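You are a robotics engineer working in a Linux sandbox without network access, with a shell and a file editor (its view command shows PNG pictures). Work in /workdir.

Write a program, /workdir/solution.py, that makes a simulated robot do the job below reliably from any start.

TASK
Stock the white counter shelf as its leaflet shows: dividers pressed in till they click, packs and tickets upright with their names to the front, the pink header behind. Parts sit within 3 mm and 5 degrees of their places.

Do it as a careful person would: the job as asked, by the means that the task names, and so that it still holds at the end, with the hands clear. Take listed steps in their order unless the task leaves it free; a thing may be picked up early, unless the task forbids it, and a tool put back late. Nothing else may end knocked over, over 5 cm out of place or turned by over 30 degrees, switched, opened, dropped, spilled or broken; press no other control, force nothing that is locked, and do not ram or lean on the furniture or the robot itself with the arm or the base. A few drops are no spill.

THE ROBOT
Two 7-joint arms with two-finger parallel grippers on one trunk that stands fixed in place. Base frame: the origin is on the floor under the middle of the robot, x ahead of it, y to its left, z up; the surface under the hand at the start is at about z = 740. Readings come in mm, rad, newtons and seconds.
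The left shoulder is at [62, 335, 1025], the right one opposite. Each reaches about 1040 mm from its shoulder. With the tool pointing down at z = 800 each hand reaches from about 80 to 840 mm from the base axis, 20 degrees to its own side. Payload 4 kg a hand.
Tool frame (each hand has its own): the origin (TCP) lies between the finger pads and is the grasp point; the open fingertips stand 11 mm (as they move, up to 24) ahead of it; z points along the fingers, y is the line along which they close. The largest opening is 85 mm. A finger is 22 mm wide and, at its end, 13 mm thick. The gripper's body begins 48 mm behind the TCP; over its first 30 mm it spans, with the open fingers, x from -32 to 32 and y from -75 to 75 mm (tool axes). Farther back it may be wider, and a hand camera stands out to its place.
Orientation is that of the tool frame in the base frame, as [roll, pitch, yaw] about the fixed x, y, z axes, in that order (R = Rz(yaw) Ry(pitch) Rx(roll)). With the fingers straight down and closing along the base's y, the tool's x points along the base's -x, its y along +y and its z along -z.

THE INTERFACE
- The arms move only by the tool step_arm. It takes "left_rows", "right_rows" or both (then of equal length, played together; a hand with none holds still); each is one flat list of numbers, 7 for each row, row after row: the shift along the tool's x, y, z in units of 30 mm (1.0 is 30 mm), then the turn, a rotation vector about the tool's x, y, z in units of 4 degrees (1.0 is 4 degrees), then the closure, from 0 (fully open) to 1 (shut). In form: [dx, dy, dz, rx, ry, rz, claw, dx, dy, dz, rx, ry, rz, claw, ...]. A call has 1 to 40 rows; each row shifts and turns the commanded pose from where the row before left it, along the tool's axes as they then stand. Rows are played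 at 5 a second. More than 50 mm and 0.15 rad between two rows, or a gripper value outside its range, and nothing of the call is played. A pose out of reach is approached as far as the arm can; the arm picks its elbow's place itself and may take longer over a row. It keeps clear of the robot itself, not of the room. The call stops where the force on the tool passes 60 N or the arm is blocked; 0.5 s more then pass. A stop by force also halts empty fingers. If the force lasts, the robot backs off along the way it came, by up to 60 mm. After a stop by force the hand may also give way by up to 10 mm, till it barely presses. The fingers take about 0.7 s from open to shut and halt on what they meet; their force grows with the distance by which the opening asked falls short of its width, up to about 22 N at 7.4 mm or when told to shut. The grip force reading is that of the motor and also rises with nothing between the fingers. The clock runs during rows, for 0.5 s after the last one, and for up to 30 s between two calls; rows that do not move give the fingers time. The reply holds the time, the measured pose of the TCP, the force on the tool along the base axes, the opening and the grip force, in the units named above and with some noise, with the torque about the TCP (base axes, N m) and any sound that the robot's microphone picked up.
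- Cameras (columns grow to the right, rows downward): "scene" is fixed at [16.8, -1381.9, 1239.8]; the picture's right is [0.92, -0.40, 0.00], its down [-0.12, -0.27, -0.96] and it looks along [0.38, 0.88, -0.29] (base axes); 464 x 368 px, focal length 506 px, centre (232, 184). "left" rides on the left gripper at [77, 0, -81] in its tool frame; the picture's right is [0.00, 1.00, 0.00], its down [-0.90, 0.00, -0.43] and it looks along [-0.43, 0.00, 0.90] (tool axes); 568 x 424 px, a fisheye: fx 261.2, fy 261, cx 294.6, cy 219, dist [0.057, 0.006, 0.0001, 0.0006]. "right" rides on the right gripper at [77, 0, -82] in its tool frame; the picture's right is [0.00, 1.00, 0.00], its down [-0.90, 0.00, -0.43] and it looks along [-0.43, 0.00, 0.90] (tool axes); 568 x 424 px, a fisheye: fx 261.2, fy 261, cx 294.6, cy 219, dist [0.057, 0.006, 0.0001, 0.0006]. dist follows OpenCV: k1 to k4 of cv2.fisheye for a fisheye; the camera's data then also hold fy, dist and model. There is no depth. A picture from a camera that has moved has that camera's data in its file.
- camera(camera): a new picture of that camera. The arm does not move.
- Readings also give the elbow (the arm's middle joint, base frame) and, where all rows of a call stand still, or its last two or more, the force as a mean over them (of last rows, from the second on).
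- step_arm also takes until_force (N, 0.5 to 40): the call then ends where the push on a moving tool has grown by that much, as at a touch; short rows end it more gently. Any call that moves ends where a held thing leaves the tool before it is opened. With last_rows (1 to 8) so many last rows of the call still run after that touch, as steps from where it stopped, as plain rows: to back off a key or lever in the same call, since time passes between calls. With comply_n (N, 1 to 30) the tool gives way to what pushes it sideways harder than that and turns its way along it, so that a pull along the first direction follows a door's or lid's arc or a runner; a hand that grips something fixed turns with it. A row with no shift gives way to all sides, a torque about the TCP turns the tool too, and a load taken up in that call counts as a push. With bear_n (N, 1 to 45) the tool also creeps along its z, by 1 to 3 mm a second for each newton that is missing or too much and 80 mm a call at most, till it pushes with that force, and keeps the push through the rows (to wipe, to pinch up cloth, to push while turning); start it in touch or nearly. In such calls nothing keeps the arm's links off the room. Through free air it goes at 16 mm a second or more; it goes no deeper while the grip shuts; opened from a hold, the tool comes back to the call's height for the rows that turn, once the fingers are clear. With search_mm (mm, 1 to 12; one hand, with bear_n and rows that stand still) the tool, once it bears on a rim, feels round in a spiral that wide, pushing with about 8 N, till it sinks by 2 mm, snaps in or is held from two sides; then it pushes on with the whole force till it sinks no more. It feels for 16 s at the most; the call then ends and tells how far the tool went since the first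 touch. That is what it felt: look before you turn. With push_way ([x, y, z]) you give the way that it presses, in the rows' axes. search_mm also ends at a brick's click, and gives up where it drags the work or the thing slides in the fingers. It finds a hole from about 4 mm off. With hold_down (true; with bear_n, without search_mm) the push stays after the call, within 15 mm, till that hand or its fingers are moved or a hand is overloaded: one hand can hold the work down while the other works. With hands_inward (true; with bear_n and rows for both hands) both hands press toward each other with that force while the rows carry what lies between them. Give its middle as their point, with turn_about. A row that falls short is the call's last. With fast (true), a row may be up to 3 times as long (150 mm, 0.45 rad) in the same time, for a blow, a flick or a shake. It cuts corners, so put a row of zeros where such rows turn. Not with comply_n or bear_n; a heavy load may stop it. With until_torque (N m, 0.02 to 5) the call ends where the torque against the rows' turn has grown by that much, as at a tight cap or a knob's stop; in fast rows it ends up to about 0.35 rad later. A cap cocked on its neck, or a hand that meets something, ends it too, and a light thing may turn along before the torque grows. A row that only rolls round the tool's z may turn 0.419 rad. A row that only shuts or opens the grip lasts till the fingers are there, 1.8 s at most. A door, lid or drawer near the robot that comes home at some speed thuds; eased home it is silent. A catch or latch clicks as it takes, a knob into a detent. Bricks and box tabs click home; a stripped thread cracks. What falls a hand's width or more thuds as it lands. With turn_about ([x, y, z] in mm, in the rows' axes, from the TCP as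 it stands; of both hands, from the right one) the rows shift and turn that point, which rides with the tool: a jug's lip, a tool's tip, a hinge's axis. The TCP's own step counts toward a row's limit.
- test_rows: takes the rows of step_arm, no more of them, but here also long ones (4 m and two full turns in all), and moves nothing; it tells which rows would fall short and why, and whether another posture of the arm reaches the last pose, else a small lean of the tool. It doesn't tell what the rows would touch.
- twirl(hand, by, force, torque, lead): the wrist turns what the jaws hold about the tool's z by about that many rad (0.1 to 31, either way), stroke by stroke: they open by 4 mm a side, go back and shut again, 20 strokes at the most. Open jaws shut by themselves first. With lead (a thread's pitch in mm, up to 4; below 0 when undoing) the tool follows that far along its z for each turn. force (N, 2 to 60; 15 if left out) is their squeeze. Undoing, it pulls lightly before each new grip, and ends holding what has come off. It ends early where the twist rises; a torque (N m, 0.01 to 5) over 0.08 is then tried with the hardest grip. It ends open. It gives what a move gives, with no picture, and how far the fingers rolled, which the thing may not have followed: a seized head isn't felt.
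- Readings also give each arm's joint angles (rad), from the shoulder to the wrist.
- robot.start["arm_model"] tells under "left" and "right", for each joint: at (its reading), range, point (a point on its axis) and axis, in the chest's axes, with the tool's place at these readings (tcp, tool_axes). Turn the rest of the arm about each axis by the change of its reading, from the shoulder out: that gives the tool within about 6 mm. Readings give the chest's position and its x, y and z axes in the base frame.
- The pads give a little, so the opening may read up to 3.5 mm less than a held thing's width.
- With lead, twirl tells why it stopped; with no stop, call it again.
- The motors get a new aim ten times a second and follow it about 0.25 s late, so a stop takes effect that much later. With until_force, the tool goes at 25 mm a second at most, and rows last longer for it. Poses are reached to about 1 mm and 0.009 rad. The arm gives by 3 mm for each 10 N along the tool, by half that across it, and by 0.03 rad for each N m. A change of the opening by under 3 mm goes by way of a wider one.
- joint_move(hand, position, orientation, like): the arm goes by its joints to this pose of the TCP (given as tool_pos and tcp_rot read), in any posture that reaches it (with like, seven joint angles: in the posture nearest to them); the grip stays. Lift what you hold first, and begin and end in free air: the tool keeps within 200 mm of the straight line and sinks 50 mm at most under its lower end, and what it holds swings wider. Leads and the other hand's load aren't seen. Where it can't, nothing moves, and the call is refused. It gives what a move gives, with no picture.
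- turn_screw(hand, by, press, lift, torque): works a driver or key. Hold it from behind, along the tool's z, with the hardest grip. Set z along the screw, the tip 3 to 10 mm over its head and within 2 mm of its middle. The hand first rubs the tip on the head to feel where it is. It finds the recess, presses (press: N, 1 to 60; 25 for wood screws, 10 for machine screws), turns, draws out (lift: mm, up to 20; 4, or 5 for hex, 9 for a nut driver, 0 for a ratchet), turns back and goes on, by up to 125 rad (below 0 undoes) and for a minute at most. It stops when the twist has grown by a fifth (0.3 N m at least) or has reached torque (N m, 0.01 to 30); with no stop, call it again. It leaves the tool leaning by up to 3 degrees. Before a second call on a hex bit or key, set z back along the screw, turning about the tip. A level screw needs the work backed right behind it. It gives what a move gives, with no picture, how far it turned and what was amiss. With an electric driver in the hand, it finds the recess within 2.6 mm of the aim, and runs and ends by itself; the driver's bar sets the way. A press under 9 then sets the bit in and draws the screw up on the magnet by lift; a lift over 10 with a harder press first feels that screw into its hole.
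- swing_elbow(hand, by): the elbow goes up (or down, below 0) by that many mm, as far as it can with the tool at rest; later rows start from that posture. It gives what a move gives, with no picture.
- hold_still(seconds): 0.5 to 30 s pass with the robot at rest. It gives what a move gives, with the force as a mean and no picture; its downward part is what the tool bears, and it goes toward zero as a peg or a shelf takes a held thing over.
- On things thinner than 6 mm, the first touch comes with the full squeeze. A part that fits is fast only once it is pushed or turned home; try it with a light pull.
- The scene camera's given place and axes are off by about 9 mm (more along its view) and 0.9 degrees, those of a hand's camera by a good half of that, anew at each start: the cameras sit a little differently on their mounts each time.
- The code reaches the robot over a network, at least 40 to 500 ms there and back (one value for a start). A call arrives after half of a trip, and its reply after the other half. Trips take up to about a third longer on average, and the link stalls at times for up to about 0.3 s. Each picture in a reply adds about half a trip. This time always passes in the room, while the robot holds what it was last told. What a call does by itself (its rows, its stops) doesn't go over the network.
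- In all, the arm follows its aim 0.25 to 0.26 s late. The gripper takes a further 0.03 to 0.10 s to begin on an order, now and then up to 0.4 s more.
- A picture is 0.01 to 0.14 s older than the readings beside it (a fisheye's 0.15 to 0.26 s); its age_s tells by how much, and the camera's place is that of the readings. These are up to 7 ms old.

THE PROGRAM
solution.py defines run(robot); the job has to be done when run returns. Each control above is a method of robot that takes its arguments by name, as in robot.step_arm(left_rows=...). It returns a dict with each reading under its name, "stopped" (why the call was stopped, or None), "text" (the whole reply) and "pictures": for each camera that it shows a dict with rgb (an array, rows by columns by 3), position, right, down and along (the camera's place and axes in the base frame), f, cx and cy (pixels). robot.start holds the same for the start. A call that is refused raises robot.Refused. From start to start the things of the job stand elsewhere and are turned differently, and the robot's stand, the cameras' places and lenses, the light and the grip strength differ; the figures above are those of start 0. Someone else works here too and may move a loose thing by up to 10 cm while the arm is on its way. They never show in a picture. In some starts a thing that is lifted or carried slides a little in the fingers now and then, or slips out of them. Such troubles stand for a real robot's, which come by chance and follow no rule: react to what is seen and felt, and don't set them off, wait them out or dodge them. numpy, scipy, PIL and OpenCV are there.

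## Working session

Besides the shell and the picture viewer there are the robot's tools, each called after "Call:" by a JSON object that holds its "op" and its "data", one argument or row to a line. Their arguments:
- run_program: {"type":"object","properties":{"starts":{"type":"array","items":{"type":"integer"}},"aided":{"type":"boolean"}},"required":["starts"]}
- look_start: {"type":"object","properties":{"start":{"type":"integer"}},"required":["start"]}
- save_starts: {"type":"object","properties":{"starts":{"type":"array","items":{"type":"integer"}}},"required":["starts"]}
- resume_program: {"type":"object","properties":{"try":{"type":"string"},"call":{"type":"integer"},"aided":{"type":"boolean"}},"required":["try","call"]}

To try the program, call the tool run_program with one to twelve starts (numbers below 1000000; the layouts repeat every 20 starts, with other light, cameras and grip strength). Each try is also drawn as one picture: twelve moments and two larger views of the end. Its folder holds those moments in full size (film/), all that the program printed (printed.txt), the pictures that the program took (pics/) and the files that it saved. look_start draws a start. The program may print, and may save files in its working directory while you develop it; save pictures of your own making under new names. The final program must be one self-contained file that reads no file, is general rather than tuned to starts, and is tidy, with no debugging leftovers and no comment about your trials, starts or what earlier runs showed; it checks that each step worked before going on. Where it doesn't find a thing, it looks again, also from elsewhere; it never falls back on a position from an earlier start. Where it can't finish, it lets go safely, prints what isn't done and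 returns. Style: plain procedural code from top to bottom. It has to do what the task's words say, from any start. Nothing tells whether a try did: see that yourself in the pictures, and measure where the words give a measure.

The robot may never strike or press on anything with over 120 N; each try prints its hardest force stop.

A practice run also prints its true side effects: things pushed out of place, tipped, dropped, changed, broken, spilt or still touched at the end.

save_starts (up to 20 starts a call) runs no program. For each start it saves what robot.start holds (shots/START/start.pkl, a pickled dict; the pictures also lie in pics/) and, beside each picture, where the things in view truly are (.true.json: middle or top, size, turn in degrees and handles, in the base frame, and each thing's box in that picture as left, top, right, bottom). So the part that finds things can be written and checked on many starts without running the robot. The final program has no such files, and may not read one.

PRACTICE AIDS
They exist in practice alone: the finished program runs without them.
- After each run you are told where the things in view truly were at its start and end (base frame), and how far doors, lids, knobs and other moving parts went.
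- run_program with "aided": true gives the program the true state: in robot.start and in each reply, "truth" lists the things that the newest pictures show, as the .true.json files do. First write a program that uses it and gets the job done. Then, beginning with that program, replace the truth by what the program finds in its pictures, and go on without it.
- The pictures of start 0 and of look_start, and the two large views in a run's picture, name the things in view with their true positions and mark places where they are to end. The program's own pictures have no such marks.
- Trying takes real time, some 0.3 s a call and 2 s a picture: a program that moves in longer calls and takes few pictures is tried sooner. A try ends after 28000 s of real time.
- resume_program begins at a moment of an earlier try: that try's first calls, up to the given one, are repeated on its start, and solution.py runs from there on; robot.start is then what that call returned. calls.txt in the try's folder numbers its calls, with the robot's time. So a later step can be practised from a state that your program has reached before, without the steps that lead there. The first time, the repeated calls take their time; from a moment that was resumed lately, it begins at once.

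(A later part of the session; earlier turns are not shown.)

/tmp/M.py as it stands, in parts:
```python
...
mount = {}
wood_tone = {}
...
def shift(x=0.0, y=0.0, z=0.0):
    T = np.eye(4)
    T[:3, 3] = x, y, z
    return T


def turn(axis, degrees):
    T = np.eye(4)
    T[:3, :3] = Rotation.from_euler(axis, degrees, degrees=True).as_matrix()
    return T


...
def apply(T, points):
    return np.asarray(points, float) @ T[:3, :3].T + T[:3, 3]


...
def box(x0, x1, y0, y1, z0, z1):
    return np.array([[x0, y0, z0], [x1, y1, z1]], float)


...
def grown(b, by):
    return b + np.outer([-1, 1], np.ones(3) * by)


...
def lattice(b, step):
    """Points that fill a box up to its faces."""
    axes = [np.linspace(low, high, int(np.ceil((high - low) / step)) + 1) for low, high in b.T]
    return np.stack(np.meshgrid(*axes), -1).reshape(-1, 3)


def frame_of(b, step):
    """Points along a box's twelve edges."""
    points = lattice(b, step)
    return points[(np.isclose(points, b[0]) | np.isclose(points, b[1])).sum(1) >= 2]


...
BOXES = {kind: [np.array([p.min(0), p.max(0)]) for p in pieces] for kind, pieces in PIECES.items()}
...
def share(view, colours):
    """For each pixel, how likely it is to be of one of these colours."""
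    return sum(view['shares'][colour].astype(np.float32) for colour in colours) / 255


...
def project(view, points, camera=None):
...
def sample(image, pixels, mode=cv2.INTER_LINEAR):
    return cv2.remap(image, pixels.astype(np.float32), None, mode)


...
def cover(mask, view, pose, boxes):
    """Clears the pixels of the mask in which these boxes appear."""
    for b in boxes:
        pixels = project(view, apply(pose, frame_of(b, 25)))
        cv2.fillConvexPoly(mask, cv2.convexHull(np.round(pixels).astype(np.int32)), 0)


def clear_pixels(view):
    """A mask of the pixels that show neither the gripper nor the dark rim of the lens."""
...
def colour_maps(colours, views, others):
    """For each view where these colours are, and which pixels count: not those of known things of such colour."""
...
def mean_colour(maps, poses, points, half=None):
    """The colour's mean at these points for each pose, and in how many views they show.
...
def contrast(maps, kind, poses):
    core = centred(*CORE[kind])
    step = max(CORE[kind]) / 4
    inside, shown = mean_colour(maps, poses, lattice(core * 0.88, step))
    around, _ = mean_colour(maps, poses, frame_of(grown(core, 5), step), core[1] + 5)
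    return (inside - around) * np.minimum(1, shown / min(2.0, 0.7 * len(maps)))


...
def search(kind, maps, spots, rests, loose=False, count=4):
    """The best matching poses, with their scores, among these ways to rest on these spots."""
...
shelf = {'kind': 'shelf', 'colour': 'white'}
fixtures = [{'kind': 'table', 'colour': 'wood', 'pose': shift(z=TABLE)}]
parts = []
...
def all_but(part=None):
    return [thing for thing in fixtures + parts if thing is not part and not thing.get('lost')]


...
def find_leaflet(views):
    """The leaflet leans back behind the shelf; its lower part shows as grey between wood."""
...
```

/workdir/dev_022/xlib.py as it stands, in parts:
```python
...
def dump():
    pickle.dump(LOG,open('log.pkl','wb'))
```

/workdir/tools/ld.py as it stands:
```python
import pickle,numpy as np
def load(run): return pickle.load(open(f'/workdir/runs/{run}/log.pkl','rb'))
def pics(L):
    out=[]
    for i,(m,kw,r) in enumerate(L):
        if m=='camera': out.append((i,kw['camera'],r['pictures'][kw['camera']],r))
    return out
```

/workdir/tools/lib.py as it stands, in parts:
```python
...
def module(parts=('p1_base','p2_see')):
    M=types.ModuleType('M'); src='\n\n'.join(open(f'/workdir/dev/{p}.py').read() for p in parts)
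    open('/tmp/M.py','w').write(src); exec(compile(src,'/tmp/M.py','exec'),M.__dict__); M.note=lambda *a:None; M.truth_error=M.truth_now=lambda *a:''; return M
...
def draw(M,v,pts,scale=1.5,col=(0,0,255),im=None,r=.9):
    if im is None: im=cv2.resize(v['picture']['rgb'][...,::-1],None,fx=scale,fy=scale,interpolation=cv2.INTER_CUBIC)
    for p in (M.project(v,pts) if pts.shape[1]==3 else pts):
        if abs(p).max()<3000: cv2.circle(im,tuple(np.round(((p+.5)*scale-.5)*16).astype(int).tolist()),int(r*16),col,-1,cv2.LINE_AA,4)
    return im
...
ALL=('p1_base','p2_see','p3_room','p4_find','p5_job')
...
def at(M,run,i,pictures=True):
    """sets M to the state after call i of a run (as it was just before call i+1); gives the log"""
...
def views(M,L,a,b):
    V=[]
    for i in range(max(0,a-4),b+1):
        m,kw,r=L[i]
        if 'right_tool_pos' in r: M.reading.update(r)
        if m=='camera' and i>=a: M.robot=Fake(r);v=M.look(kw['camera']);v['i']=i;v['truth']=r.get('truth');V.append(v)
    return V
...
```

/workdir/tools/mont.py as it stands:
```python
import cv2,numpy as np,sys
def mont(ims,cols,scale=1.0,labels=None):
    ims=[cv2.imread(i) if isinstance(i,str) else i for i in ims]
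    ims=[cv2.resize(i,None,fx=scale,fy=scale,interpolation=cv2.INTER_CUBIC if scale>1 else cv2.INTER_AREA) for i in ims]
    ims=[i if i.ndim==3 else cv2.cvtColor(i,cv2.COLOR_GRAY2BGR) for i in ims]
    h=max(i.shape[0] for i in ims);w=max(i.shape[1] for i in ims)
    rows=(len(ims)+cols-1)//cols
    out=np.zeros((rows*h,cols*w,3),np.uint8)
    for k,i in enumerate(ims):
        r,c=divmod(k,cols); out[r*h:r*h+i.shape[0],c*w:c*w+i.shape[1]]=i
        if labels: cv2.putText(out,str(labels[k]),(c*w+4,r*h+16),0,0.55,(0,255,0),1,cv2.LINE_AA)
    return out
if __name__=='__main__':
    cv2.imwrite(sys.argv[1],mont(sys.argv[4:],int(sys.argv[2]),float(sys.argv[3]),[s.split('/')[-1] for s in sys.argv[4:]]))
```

View /workdir/view/a.png

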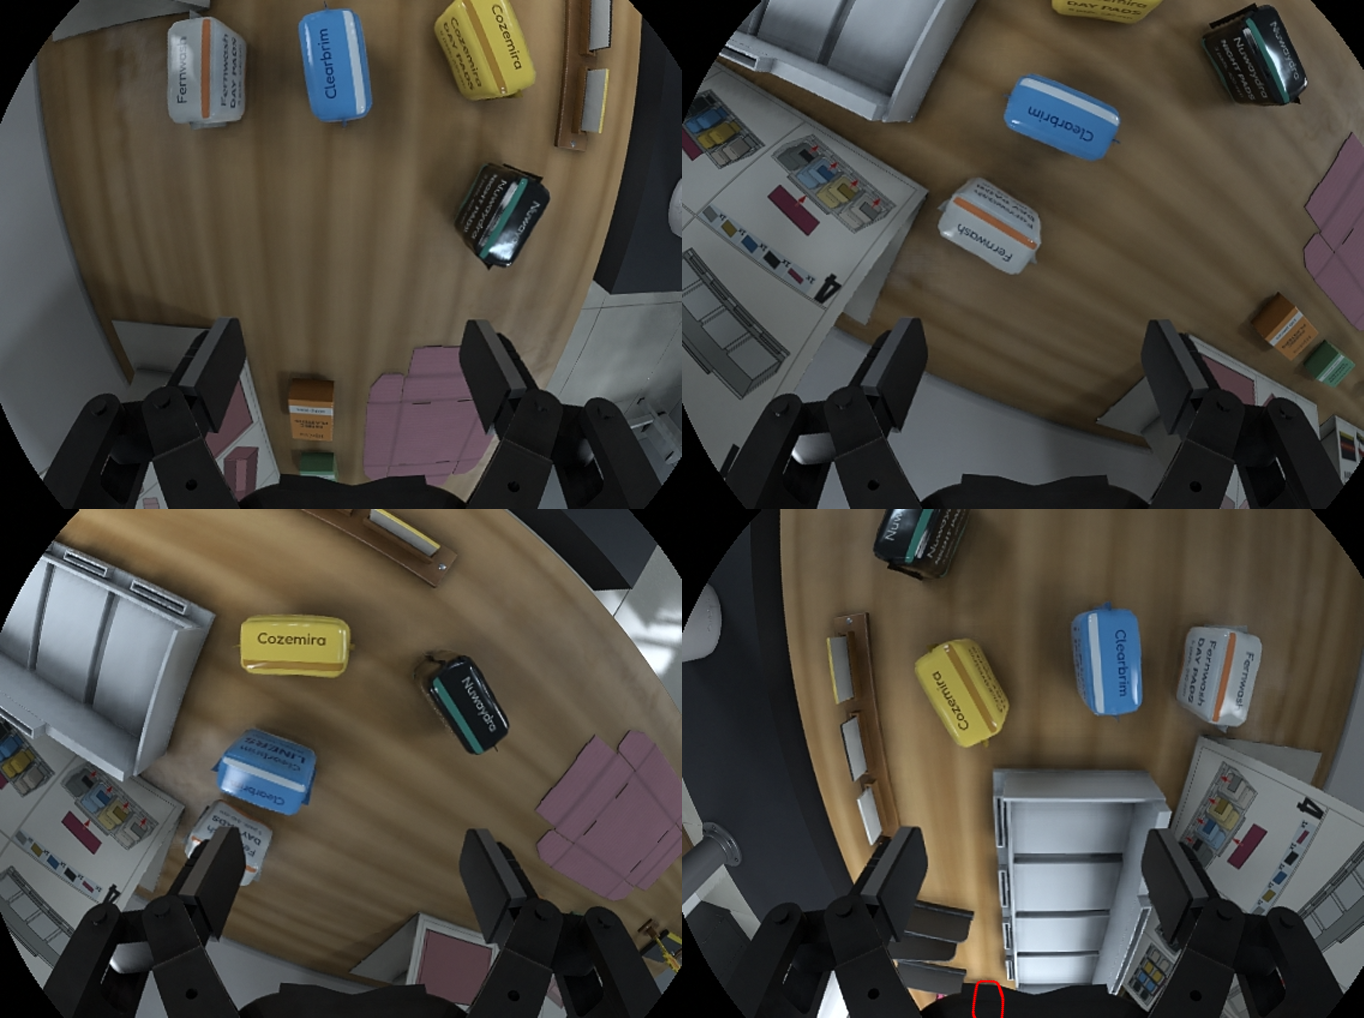

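```bash
cd /workdir/tools; cat > t49.py <<'EOF'
from lib import *
M=module(ALL);run=sys.argv[1]
L=at(M,run,62);V=views(M,L,20,34)
V=[v for v in V if v['hand']=='left'][-4:]
print(M.wood_tone, M.shelf['pose'][:3,3], M.fixtures[2]['pose'][:3,3])
P=M.shift(608,247,775.75)@M.turn('z',-93)
M.parts[:]=[]
maps=M.colour_maps(['white'],V,M.all_but())
ims=[]
for v,(_,m) in zip(V,maps):
    ims.append(np.vstack([v['picture']['rgb'][...,::-1],np.dstack([255*m[...,0],v['shares']['black'],128*m[...,1]]).astype(np.uint8)])[::1,::1])
    px=M.project(v,M.apply(P,M.lattice(M.box(-25,25,0,15,35,35),5)));t=M.sample(v['tones'],px[None])[0]-M.wood_tone['left'];print(np.median(t,0))
    t=M.sample(v['tones'],M.project(v,M.apply(P,M.lattice(M.box(-25,25,-22,-22,-20,20),5)))[None])[0]-M.wood_tone['left'];print('  front',np.median(t,0))
print(M.contrast(maps,'pack',P[None]))
cv2.imwrite('/workdir/view/a.png',cv2.resize(np.hstack(ims),None,fx=.6,fy=.6,interpolation=cv2.INTER_AREA))
EOF
python t49.py 025_start76
```

```text
{'right': array([0.221, 0.352, 4.831], dtype=float32), 'left': array([0.144, 0.291, 4.326], dtype=float32)} [497.55 -55.99 740.  ] [597.55  84.01 740.  ]
[-0.214 -0.333  0.478]
  front [-0.226 -0.355  0.2  ]
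[-0.228 -0.335  0.558]
  front [-0.214 -0.34   0.273]
[-0.132 -0.267 -0.922]
  front [-0.224 -0.349  0.233]
[-0.226 -0.333  0.577]
  front [-0.233 -0.354  0.231]
[0.019]
```

View /workdir/view/a.png

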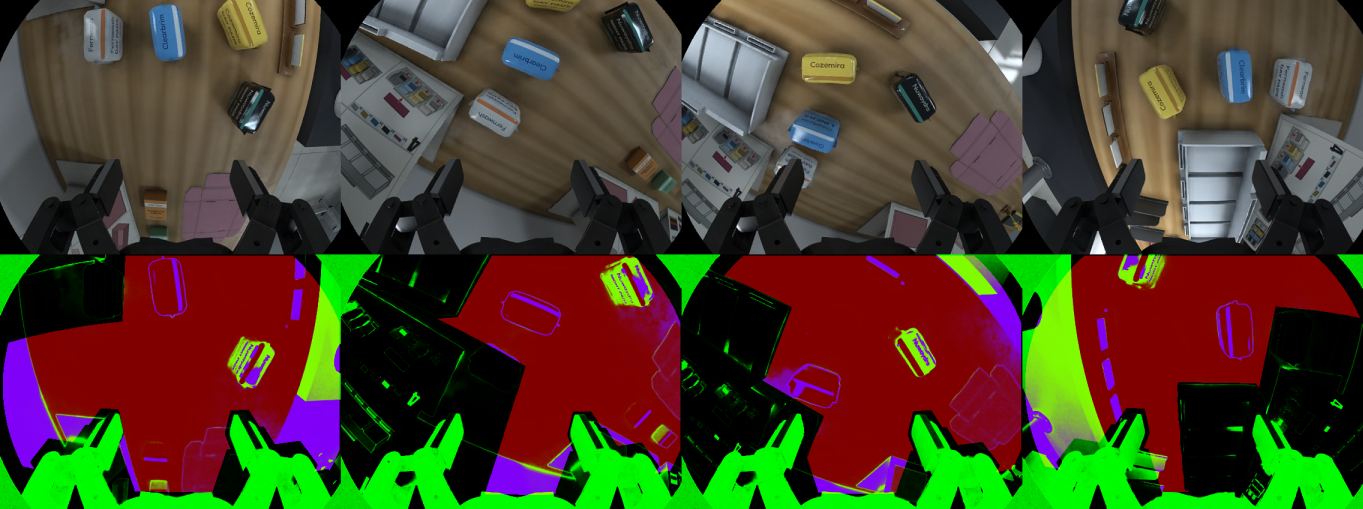

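```bash
cd /workdir; python - <<'EOF'
import glob,re
rows={}
for f in sorted(glob.glob('runs/0[12]*_start*/notes.txt')):
    s=int(re.search(r'start(\d+)',f)[1]);l=[x.split('leaflet ')[1].strip() for x in open(f) if '] leaflet' in x]
    if l and '/01' not in f[:8] or l and f[5:8] in('016','017'): rows.setdefault(s%20,[]).append(f[5:8]+':'+' '.join(re.sub(r'\.0\b','',x.split(']')[0][1:]).replace(' ','')+'/%.1f'%float(x.split(']')[1]) for x in l))
for k in sorted(rows): print(k,' | '.join(rows[k]))
EOF
```

```text
0 016:100,-20/2.7 110,15/3.1 110,15/3.0 | 021:120,15/2.8 110,15/3.0 100,5/2.7 | 024:100,0/3.1 100,5/3.0 95,10/2.4
1 016:125,25/3.1 125,15/3.2 125,15/3.2 | 021:125,25/3.2 130,25/2.8 125,25/2.5 | 024:115,20/3.4 130,25/2.9 130,25/3.0
2 016:105,-10/3.5 130,-10/3.1 125,-15/3.0 | 017:120,-15/3.6 135,-10/3.3 135,-5/3.1 | 022:135,-20/3.4 135,-10/3.3 135,-5/3.1 | 024:130,-35/2.1 130,-10/2.8 130,-5/2.7
3 016:145,-50/2.1 95,-20/3.0 100,-20/3.1 | 021:125,-5/2.2 90,-20/3.1 95,-10/3.3 | 023:130,-20/2.0 95,-20/3.0 95,-10/3.3 | 024:100,180/2.3 90,-20/2.4 90,-15/2.6
4 016:130,25/2.1 165,-115/2.4 165,-115/2.4 | 017:130,-150/1.9 160,-105/2.1 160,-105/2.4 | 024:125,-115/2.1 165,-105/2.8 160,-110/2.8
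5 016:125,-10/2.6 110,15/2.6 110,20/2.5 | 022:85,-10/2.7 110,15/2.6 120,15/2.4 | 024:110,20/2.2 120,15/2.9 115,15/2.6
6 016:130,55/2.5 100,40/2.5 100,40/2.6 | 017:130,50/2.6 110,45/3.3 105,50/3.1 | 023:150,70/2.7 110,50/3.0 110,50/2.9 | 024:130,55/2.6 110,50/3.0 110,50/3.0
7 017:120,80/3.2 140,80/3.0 135,75/3.1 | 024:85,-15/3.0 125,85/2.0 130,80/2.0
8 016:130,-20/3.2 120,0/3.2 120,0/3.3 | 017:135,0/3.0 120,-10/3.2 120,0/3.1 | 022:130,-5/3.1 120,-5/2.9 120,-5/3.0 | 024:130,-10/3.3 110,-5/3.0 115,-5/2.5
9 016:120,-65/3.2 120,-55/3.1 125,-65/3.1 | 017:120,-65/3.2 120,-65/3.0 120,-75/2.8 | 024:115,-65/2.1 125,-80/3.2 120,-75/3.0
10 016:115,-25/3.2 110,-30/3.1 125,-15/3.1 | 017:115,-25/3.2 125,-30/3.2 120,-35/3.0 | 023:115,-25/3.1 125,-25/3.2 120,-35/3.0 | 025:130,-25/3.0 125,-25/3.1 120,-35/3.1
11 021:120,-15/2.4 120,-25/2.8 115,-25/2.6 | 025:120,-20/3.0 115,-30/2.7 115,-30/2.5
12 017:130,25/2.2 115,35/2.3 115,35/2.0 | 023:130,25/2.2 115,35/2.3 115,35/2.0
13 022:110,15/3.1 100,20/3.2 105,25/3.1 | 025:110,-25/2.2 105,15/2.8 105,20/2.9
14 016:125,175/1.9 145,-5/2.3 140,-10/2.4 | 022:130,175/1.8 100,30/3.0 100,30/3.0 | 025:105,30/2.4 100,25/3.0 100,30/3.0
15 017:130,-5/2.9 125,5/3.2 125,0/2.9 | 022:130,-5/2.9 125,0/3.1 125,5/2.9 | 023:130,-5/2.9 125,5/3.1 125,0/2.9
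16 017:125,20/2.7 110,20/2.6 100,15/2.3 | 025:105,0/2.2 125,-110/2.2 105,140/1.9
17 016:120,10/2.4 115,25/2.1 85,190/2.3 | 022:100,-15/2.6 115,15/2.2 100,20/2.5 | 025:115,10/3.0 105,20/3.1 95,20/2.4
18 017:115,15/2.9 95,5/3.5 95,5/3.0 | 022:115,15/3.0 95,10/3.5 95,10/2.7 | 025:115,5/2.0 100,10/2.5 100,15/2.2
19 017:130,-110/2.5 135,-110/2.8 130,-130/2.8 | 023:130,-110/2.5 135,-115/2.7 130,-130/2.8 | 025:125,-85/2.7 125,-110/2.8 130,-130/2.8
```

```bash
cd /workdir/tools; cat > t50.py <<'EOF'
"""leaflet estimate drawn into the survey views"""
from lib import *
M=module(ALL);rows=[]
for run in sys.argv[1:]:
    L=at(M,run,62);V=views(M,L,0,25)[:10]
    leaf=M.find_leaflet(V)['pose']@M.turn('x',30)@M.shift(y=5)@M.turn('x',-30);ims=[]
    for v in [V[k] for k in (0,1,2,6)]:
        im=draw(M,v,M.apply(leaf,M.frame_of(M.box(-210,210,0,0,0,297),5)[:,:]*1.0)[np.any(np.isclose(abs(M.frame_of(M.box(-210,210,0,0,0,297),5)[:,[0,2]]-[0,148.5]),[210,148.5]),1)],scale=.7,r=.8)
        ims.append(im)
    rows.append(np.hstack(ims))
cv2.imwrite('/workdir/view/a.png',np.vstack(rows))
EOF
python t50.py 025_start76 025_start77 024_start64 023_start12
```

```text
(no output)
```

View /workdir/view/a.png

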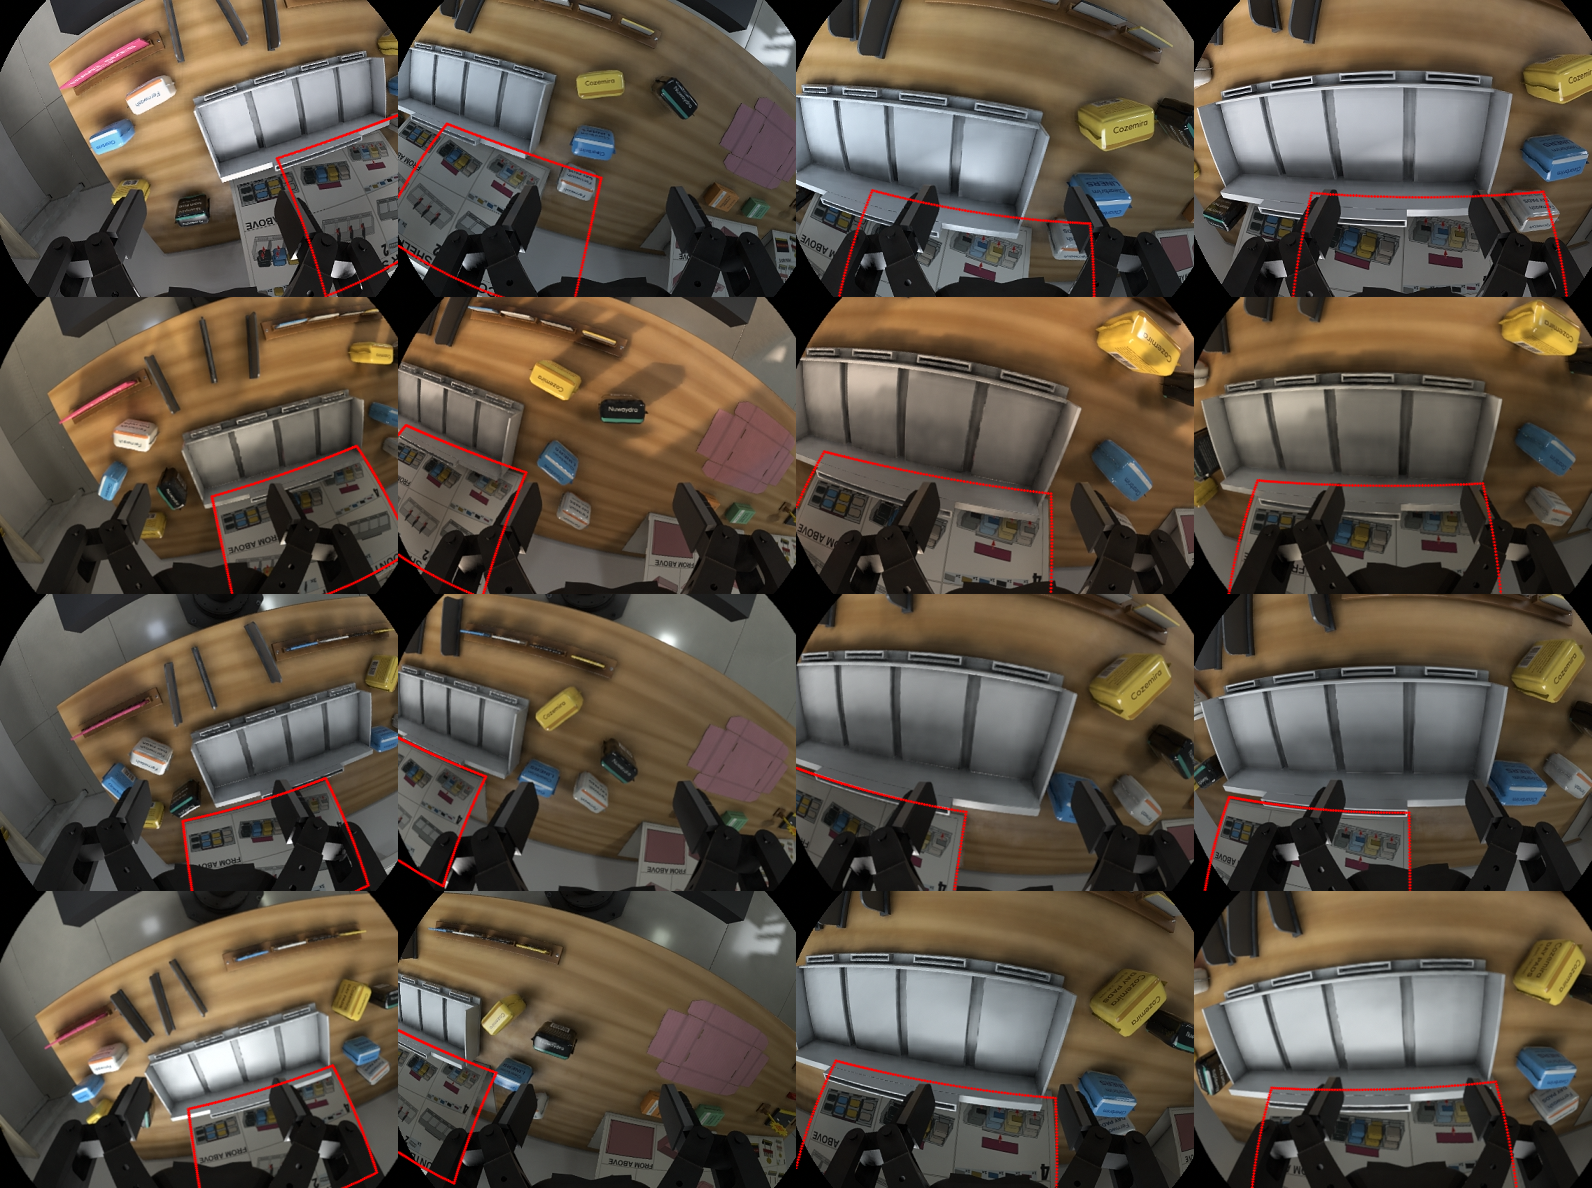

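```bash
cd /workdir/tools; cat > t51.py <<'EOF'
"""term grids for the leaflet"""
from lib import *
import glob
M=module(ALL)
runs=sorted(os.path.basename(os.path.dirname(f)) for f in glob.glob('/workdir/runs/0[12]*_start*/states.pkl'))
runs=[r for r in runs if r[:3] in('017','021','022','023','024','025')][int(sys.argv[1])::2]
os.makedirs('/tmp/leaf',exist_ok=True)
for run in runs:
    f=f'/tmp/leaf/{run}.pkl'
    if os.path.exists(f): continue
    L=at(M,run,40);V=views(M,L,0,25)[:10]
    pickle.dump((M.shelf['pose'],dict(M.mount),dict(M.wood_tone),[{k:v[k] for k in v if k not in('truth','clear','tones')} for v in V]),open(f,'wb'))
EOF
OMP_NUM_THREADS=1 python t51.py 0 & OMP_NUM_THREADS=1 python t51.py 1; wait; ls /tmp/leaf | wc -l; du -sh /tmp/leaf
cat > t52.py <<'EOF'
from lib import *
import glob
M=module(ALL);box=M.box
T={'in_side':box(160,202,0,0,5,60),'in_foot':box(0,200,0,0,3,15),'out_side':box(208,250,0,0,5,60),'out_foot':box(0,200,0,0,-15,-3),
   'in_all':box(4,202,0,0,4,124),'in_side_hi':box(180,204,0,0,5,125),'out_side_hi':box(214,238,0,0,5,125)}
for f in sorted(glob.glob('/tmp/leaf/0*[0-9].pkl'))[int(sys.argv[1])::2]:
    S,mt,wt,V=pickle.load(open(f,'rb'));M.shelf['pose']=S;M.mount.update(mt)
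    spots=M.lattice(box(80,180,-200,200,0,0),5)+S[:3,3]
    poses=np.array([M.shift(*s) for s in spots])@M.turn('z',-90)@M.turn('x',-30);out={'xy':spots[:,:2]-S[:2,3]}
    maps=[]
    for v in V:
        c=M.clear_pixels(v).copy();M.cover(c,v,S,[M.grown(b,1.5) for b in M.BOXES['shelf']]);maps.append((v,np.dstack([M.share(v,['wood'])*c,c])))
    for k,b in T.items():
        for side in(-1,1): out[k,side]=M.mean_colour(maps,poses,M.lattice(b,12 if k=='in_all' else 8)*[side,1,1])
    em=[]
    for v,m in maps:
        g=cv2.GaussianBlur(np.log(v['picture']['rgb'].astype(np.float32)+6),(0,0),1.2)
        e=np.sqrt((cv2.Sobel(g,-1,1,0)**2+cv2.Sobel(g,-1,0,1)**2).mean(2))/8
        c=cv2.erode(m[...,1],np.ones((7,7)));em.append((v,np.dstack([np.minimum(e/0.03,1)*c,c])))
    for side in(-1,1):
        for x in (200,205,210,215,220): out['edge%d'%x,side]=M.mean_colour(em,poses,M.lattice(box(x,x,0,0,5,280),8)*[side,1,1])
    pickle.dump(out,open(f.replace('.pkl','_t.pkl'),'wb'))
EOF
OMP_NUM_THREADS=1 python t52.py 0 & OMP_NUM_THREADS=1 python t52.py 1; wait
```

```text
36
993M	/tmp/leaf
```

```bash
cd /workdir/tools; cat > t53.py <<'EOF'
import glob,pickle,re,numpy as np
D={f.split('/')[-1][:-6]:pickle.load(open(f,'rb')) for f in sorted(glob.glob('/tmp/leaf/*_t.pkl'))}
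def t(d,k): return d[k,1][0]+d[k,-1][0]
def ti(d,k): return sum(d[k,s][0]*np.minimum(1,d[k,s][1]/1.0) for s in(1,-1))
def tn(d,k): return sum((1-d[k,s][0])*np.minimum(1,d[k,s][1]/0.3) for s in(1,-1))
S={'old':lambda d:tn(d,'in_side')+tn(d,'in_foot')-tn(d,'out_side')-tn(d,'out_foot'),
   'wood':lambda d:t(d,'out_side_hi')+t(d,'out_foot')-t(d,'in_side_hi')-t(d,'in_foot')-3*t(d,'in_all'),
   'edge':lambda d:ti(d,'edge210'),
   'edge-':lambda d:ti(d,'edge210')-ti(d,'edge220'),
   'both':lambda d:2*ti(d,'edge210')+t(d,'out_side_hi')+.5*t(d,'out_foot')-t(d,'in_side_hi')-.5*t(d,'in_foot')-3*t(d,'in_all'),
   }
print(list(S))
for run in sorted(D,key=lambda r:int(r.split('start')[1])%20):
    d=D[run];o=[]
    for k,f in S.items():
        s=f(d);i=s.argmax();far=abs(d['xy'][:,1]-d['xy'][i,1])>35;o.append('%4d %4d (%.2f)'%(*d['xy'][i],s[i]-s[far].max()))
    print('%2d %-12s'%(int(run.split('start')[1])%20,run),' | '.join(o))
EOF
python t53.py
```

```text
['old', 'wood', 'edge', 'edge-', 'both']
 0 021_start0    100    5 (1.13) |  100   10 (2.16) |  105   10 (0.39) |  105   10 (0.32) |  105   10 (2.47)
 0 024_start60    99    5 (0.94) |   99   10 (1.70) |  109    5 (0.23) |   99   10 (0.05) |   99   10 (1.91)
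 1 021_start1    130   30 (1.13) |  130   25 (1.88) |  125   25 (0.34) |  120   25 (0.46) |  125   25 (3.06)
 1 024_start61   129   30 (1.15) |  129   25 (2.00) |  124   20 (0.29) |  124   20 (0.25) |  124   20 (2.68)
 2 022_start2    134   -5 (1.20) |  134   -9 (2.05) |  129   -9 (0.39) |  129   -9 (0.39) |  129   -9 (3.15)
 2 024_start62   130   -5 (0.87) |  130  -10 (1.81) |  125  -10 (0.36) |  125  -10 (0.40) |  130  -10 (2.97)
 3 021_start3    100  -10 (1.35) |   95  -10 (2.01) |   95  -10 (0.24) |   95  -10 (0.27) |   95  -10 (2.59)
 3 023_start3    100   -5 (1.30) |   95  -10 (1.98) |   95  -10 (0.20) |   95  -10 (0.23) |   95  -10 (2.53)
 3 024_start63    95   -5 (0.60) |   90  -10 (0.69) |   95  -10 (0.19) |   90  -10 (0.13) |   95  -10 (1.74)
 4 024_start64   160 -105 (0.95) |  165 -115 (1.62) |  160 -110 (0.15) |  155 -110 (0.15) |  160 -110 (2.79)
 5 022_start5    120   15 (0.70) |  120   15 (1.88) |  105  -50 (0.01) |  115   15 (0.26) |  115   15 (1.93)
 5 024_start65   115   15 (1.04) |  120   15 (1.75) |  110  115 (0.02) |  115   15 (0.06) |  120   15 (1.55)
 6 023_start6    110   50 (1.23) |  110   45 (1.60) |  110   45 (0.38) |  105   45 (0.37) |  110   45 (2.76)
 6 024_start66   110   50 (1.31) |  110   45 (1.99) |  110   45 (0.56) |  105   45 (0.37) |  110   45 (3.09)
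 7 024_start67   135   80 (0.19) |  135   85 (1.17) |  135   85 (0.05) |  135   85 (0.29) |  135   85 (1.84)
 8 022_start8    120    0 (1.02) |  120  -10 (1.98) |  115   -5 (0.30) |  115   -5 (0.32) |  120   -5 (2.56)
 8 024_start68   115   -5 (1.25) |  120  -10 (2.13) |  115  -10 (0.32) |  115  -10 (0.22) |  115  -10 (2.47)
 9 024_start69   120  -60 (0.89) |  120  -80 (0.92) |  120  -70 (0.32) |  120  -70 (0.27) |  120  -70 (2.71)
10 023_start10   120  -35 (0.98) |  120  -30 (1.72) |  115  -25 (0.28) |  110  -25 (0.21) |  115  -25 (2.56)
10 025_start70   120  -20 (0.84) |  120  -25 (1.73) |  115  -25 (0.35) |  115  -25 (0.34) |  115  -25 (2.74)
11 021_start11   115  -25 (0.48) |  120  -30 (1.10) |  100  115 (0.08) |  115  -30 (0.32) |  120  -30 (2.39)
11 025_start71   120  -25 (0.49) |  120  -30 (1.49) |  115  -30 (0.07) |  100  -35 (0.13) |  115  -30 (1.96)
12 023_start12   115   35 (0.88) |  115   35 (1.41) |  125  170 (0.08) |  125   45 (0.04) |  120   30 (1.62)
13 022_start13   105   25 (1.08) |  105   25 (2.13) |  100   20 (0.37) |  100   20 (0.47) |  100   20 (2.81)
13 025_start73   105   20 (0.94) |  105   15 (1.73) |  105   15 (0.37) |  105   15 (0.26) |  105   15 (2.57)
14 022_start14   100   30 (1.46) |  100   30 (2.53) |  100   35 (0.15) |  100   35 (0.17) |  100   35 (2.67)
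14 025_start74   100   30 (1.65) |  100   35 (2.40) |  100   35 (0.04) |  100   35 (0.16) |  100   35 (2.63)
15 022_start15   125   10 (0.89) |  125    5 (2.20) |  125    5 (0.09) |  125    5 (0.20) |  125    5 (2.72)
15 023_start15   125   10 (0.93) |  125    5 (2.20) |  125    5 (0.07) |  125    5 (0.22) |  125    5 (2.69)
16 025_start76   100    5 (0.23) |  110   20 (0.48) |  120   25 (0.11) |  115   25 (0.00) |  120   25 (1.01)
17 022_start17   105   10 (1.03) |  100   20 (1.87) |  100   20 (0.32) |  100   20 (0.29) |  100   20 (2.65)
17 025_start77    95   20 (1.14) |  100   20 (2.08) |  100   20 (0.12) |  100   20 (0.11) |  100   20 (2.29)
18 022_start18    95   10 (1.31) |  100   10 (2.03) |  110    5 (0.18) |  105 -140 (0.13) |  105    5 (1.81)
18 025_start78   100   10 (0.77) |  105   10 (1.67) |  105    5 (0.23) |  105 -140 (0.10) |  105    5 (1.83)
19 023_start19   130 -130 (0.75) |  130 -125 (1.40) |  125  160 (0.19) |  125  160 (0.05) |  135 -115 (1.46)
19 025_start79   130 -130 (0.64) |  130 -125 (1.44) |  115  105 (0.04) |  130  160 (0.06) |  135 -115 (1.41)
```

```bash
cd /workdir; ls; ls dev tools; wc -l dev/p*.py; cat build.sh final.sh
```

```text
build.sh
dev
dev_015
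dev_016
dev_017
dev_021
dev_022
dev_023
dev_024
dev_025
final.sh
pics
runs
shots
solution.py
start0
tools
view
dev:
p0_head.py
p1_base.py
p2_see.py
p3_room.py
p4_find.py
p5_job.py
rec.py
x1.py
x10.py
x11.py
x12.py
x13.py
x14.py
x2.py
x3.py
x4.py
x5.py
x6.py
x7.py
x8.py
x9.py
xlib.py

tools:
a_.py
ba.py
check.py
e1.py
e2.py
e23.py
e24.py
e25.py
e26.py
e3.py
ed.py
ev.py
geo.py
h2.py
hist.py
ld.py
lib.py
mont.py
names.py
replay.py
shelffit.py
shelfmeas.py
small.py
t1.py
t10.py
t11.py
t12.py
t13.py
t14.py
t15.py
t16.py
t17.py
t18.py
t19.py
t2.py
t20.py
t21.py
t22.py
t23.py
t24.py
t25.py
t26.py
t27.py
t3.py
t30.py
t31.py
t32.py
t33.py
t34.py
t35.py
t36.py
t37.py
t38.py
t39.py
t4.py
t40.py
t41.py
t42.py
t43.py
t44.py
t45.py
t46.py
t47.py
t48.py
t49.py
t5.py
t50.py
t51.py
t52.py
t53.py
t6.py
t7.py
t8.py
t9.py
truth.py
    8 dev/p0_head.py
  232 dev/p1_base.py
  496 dev/p2_see.py
  150 dev/p3_room.py
  330 dev/p4_find.py
  672 dev/p5_job.py
 1888 total
#!/bin/sh
cd /workdir
cat dev/p1_base.py > solution.py; printf '\n\n' >> solution.py
cat dev/p2_see.py dev/p3_room.py dev/p4_find.py dev/p5_job.py $1 dev/rec.py >> solution.py
python -c "import ast;ast.parse(open('solution.py').read())"
#!/bin/sh
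cd /workdir
{ cat dev/p0_head.py dev/p1_base.py; printf '\n\n'; cat dev/p2_see.py dev/p3_room.py dev/p4_find.py dev/p5_job.py; } | grep -v '^ *note(' > ${1:-solution.py}
python -c "import ast;ast.parse(open('${1:-solution.py}').read())"
```

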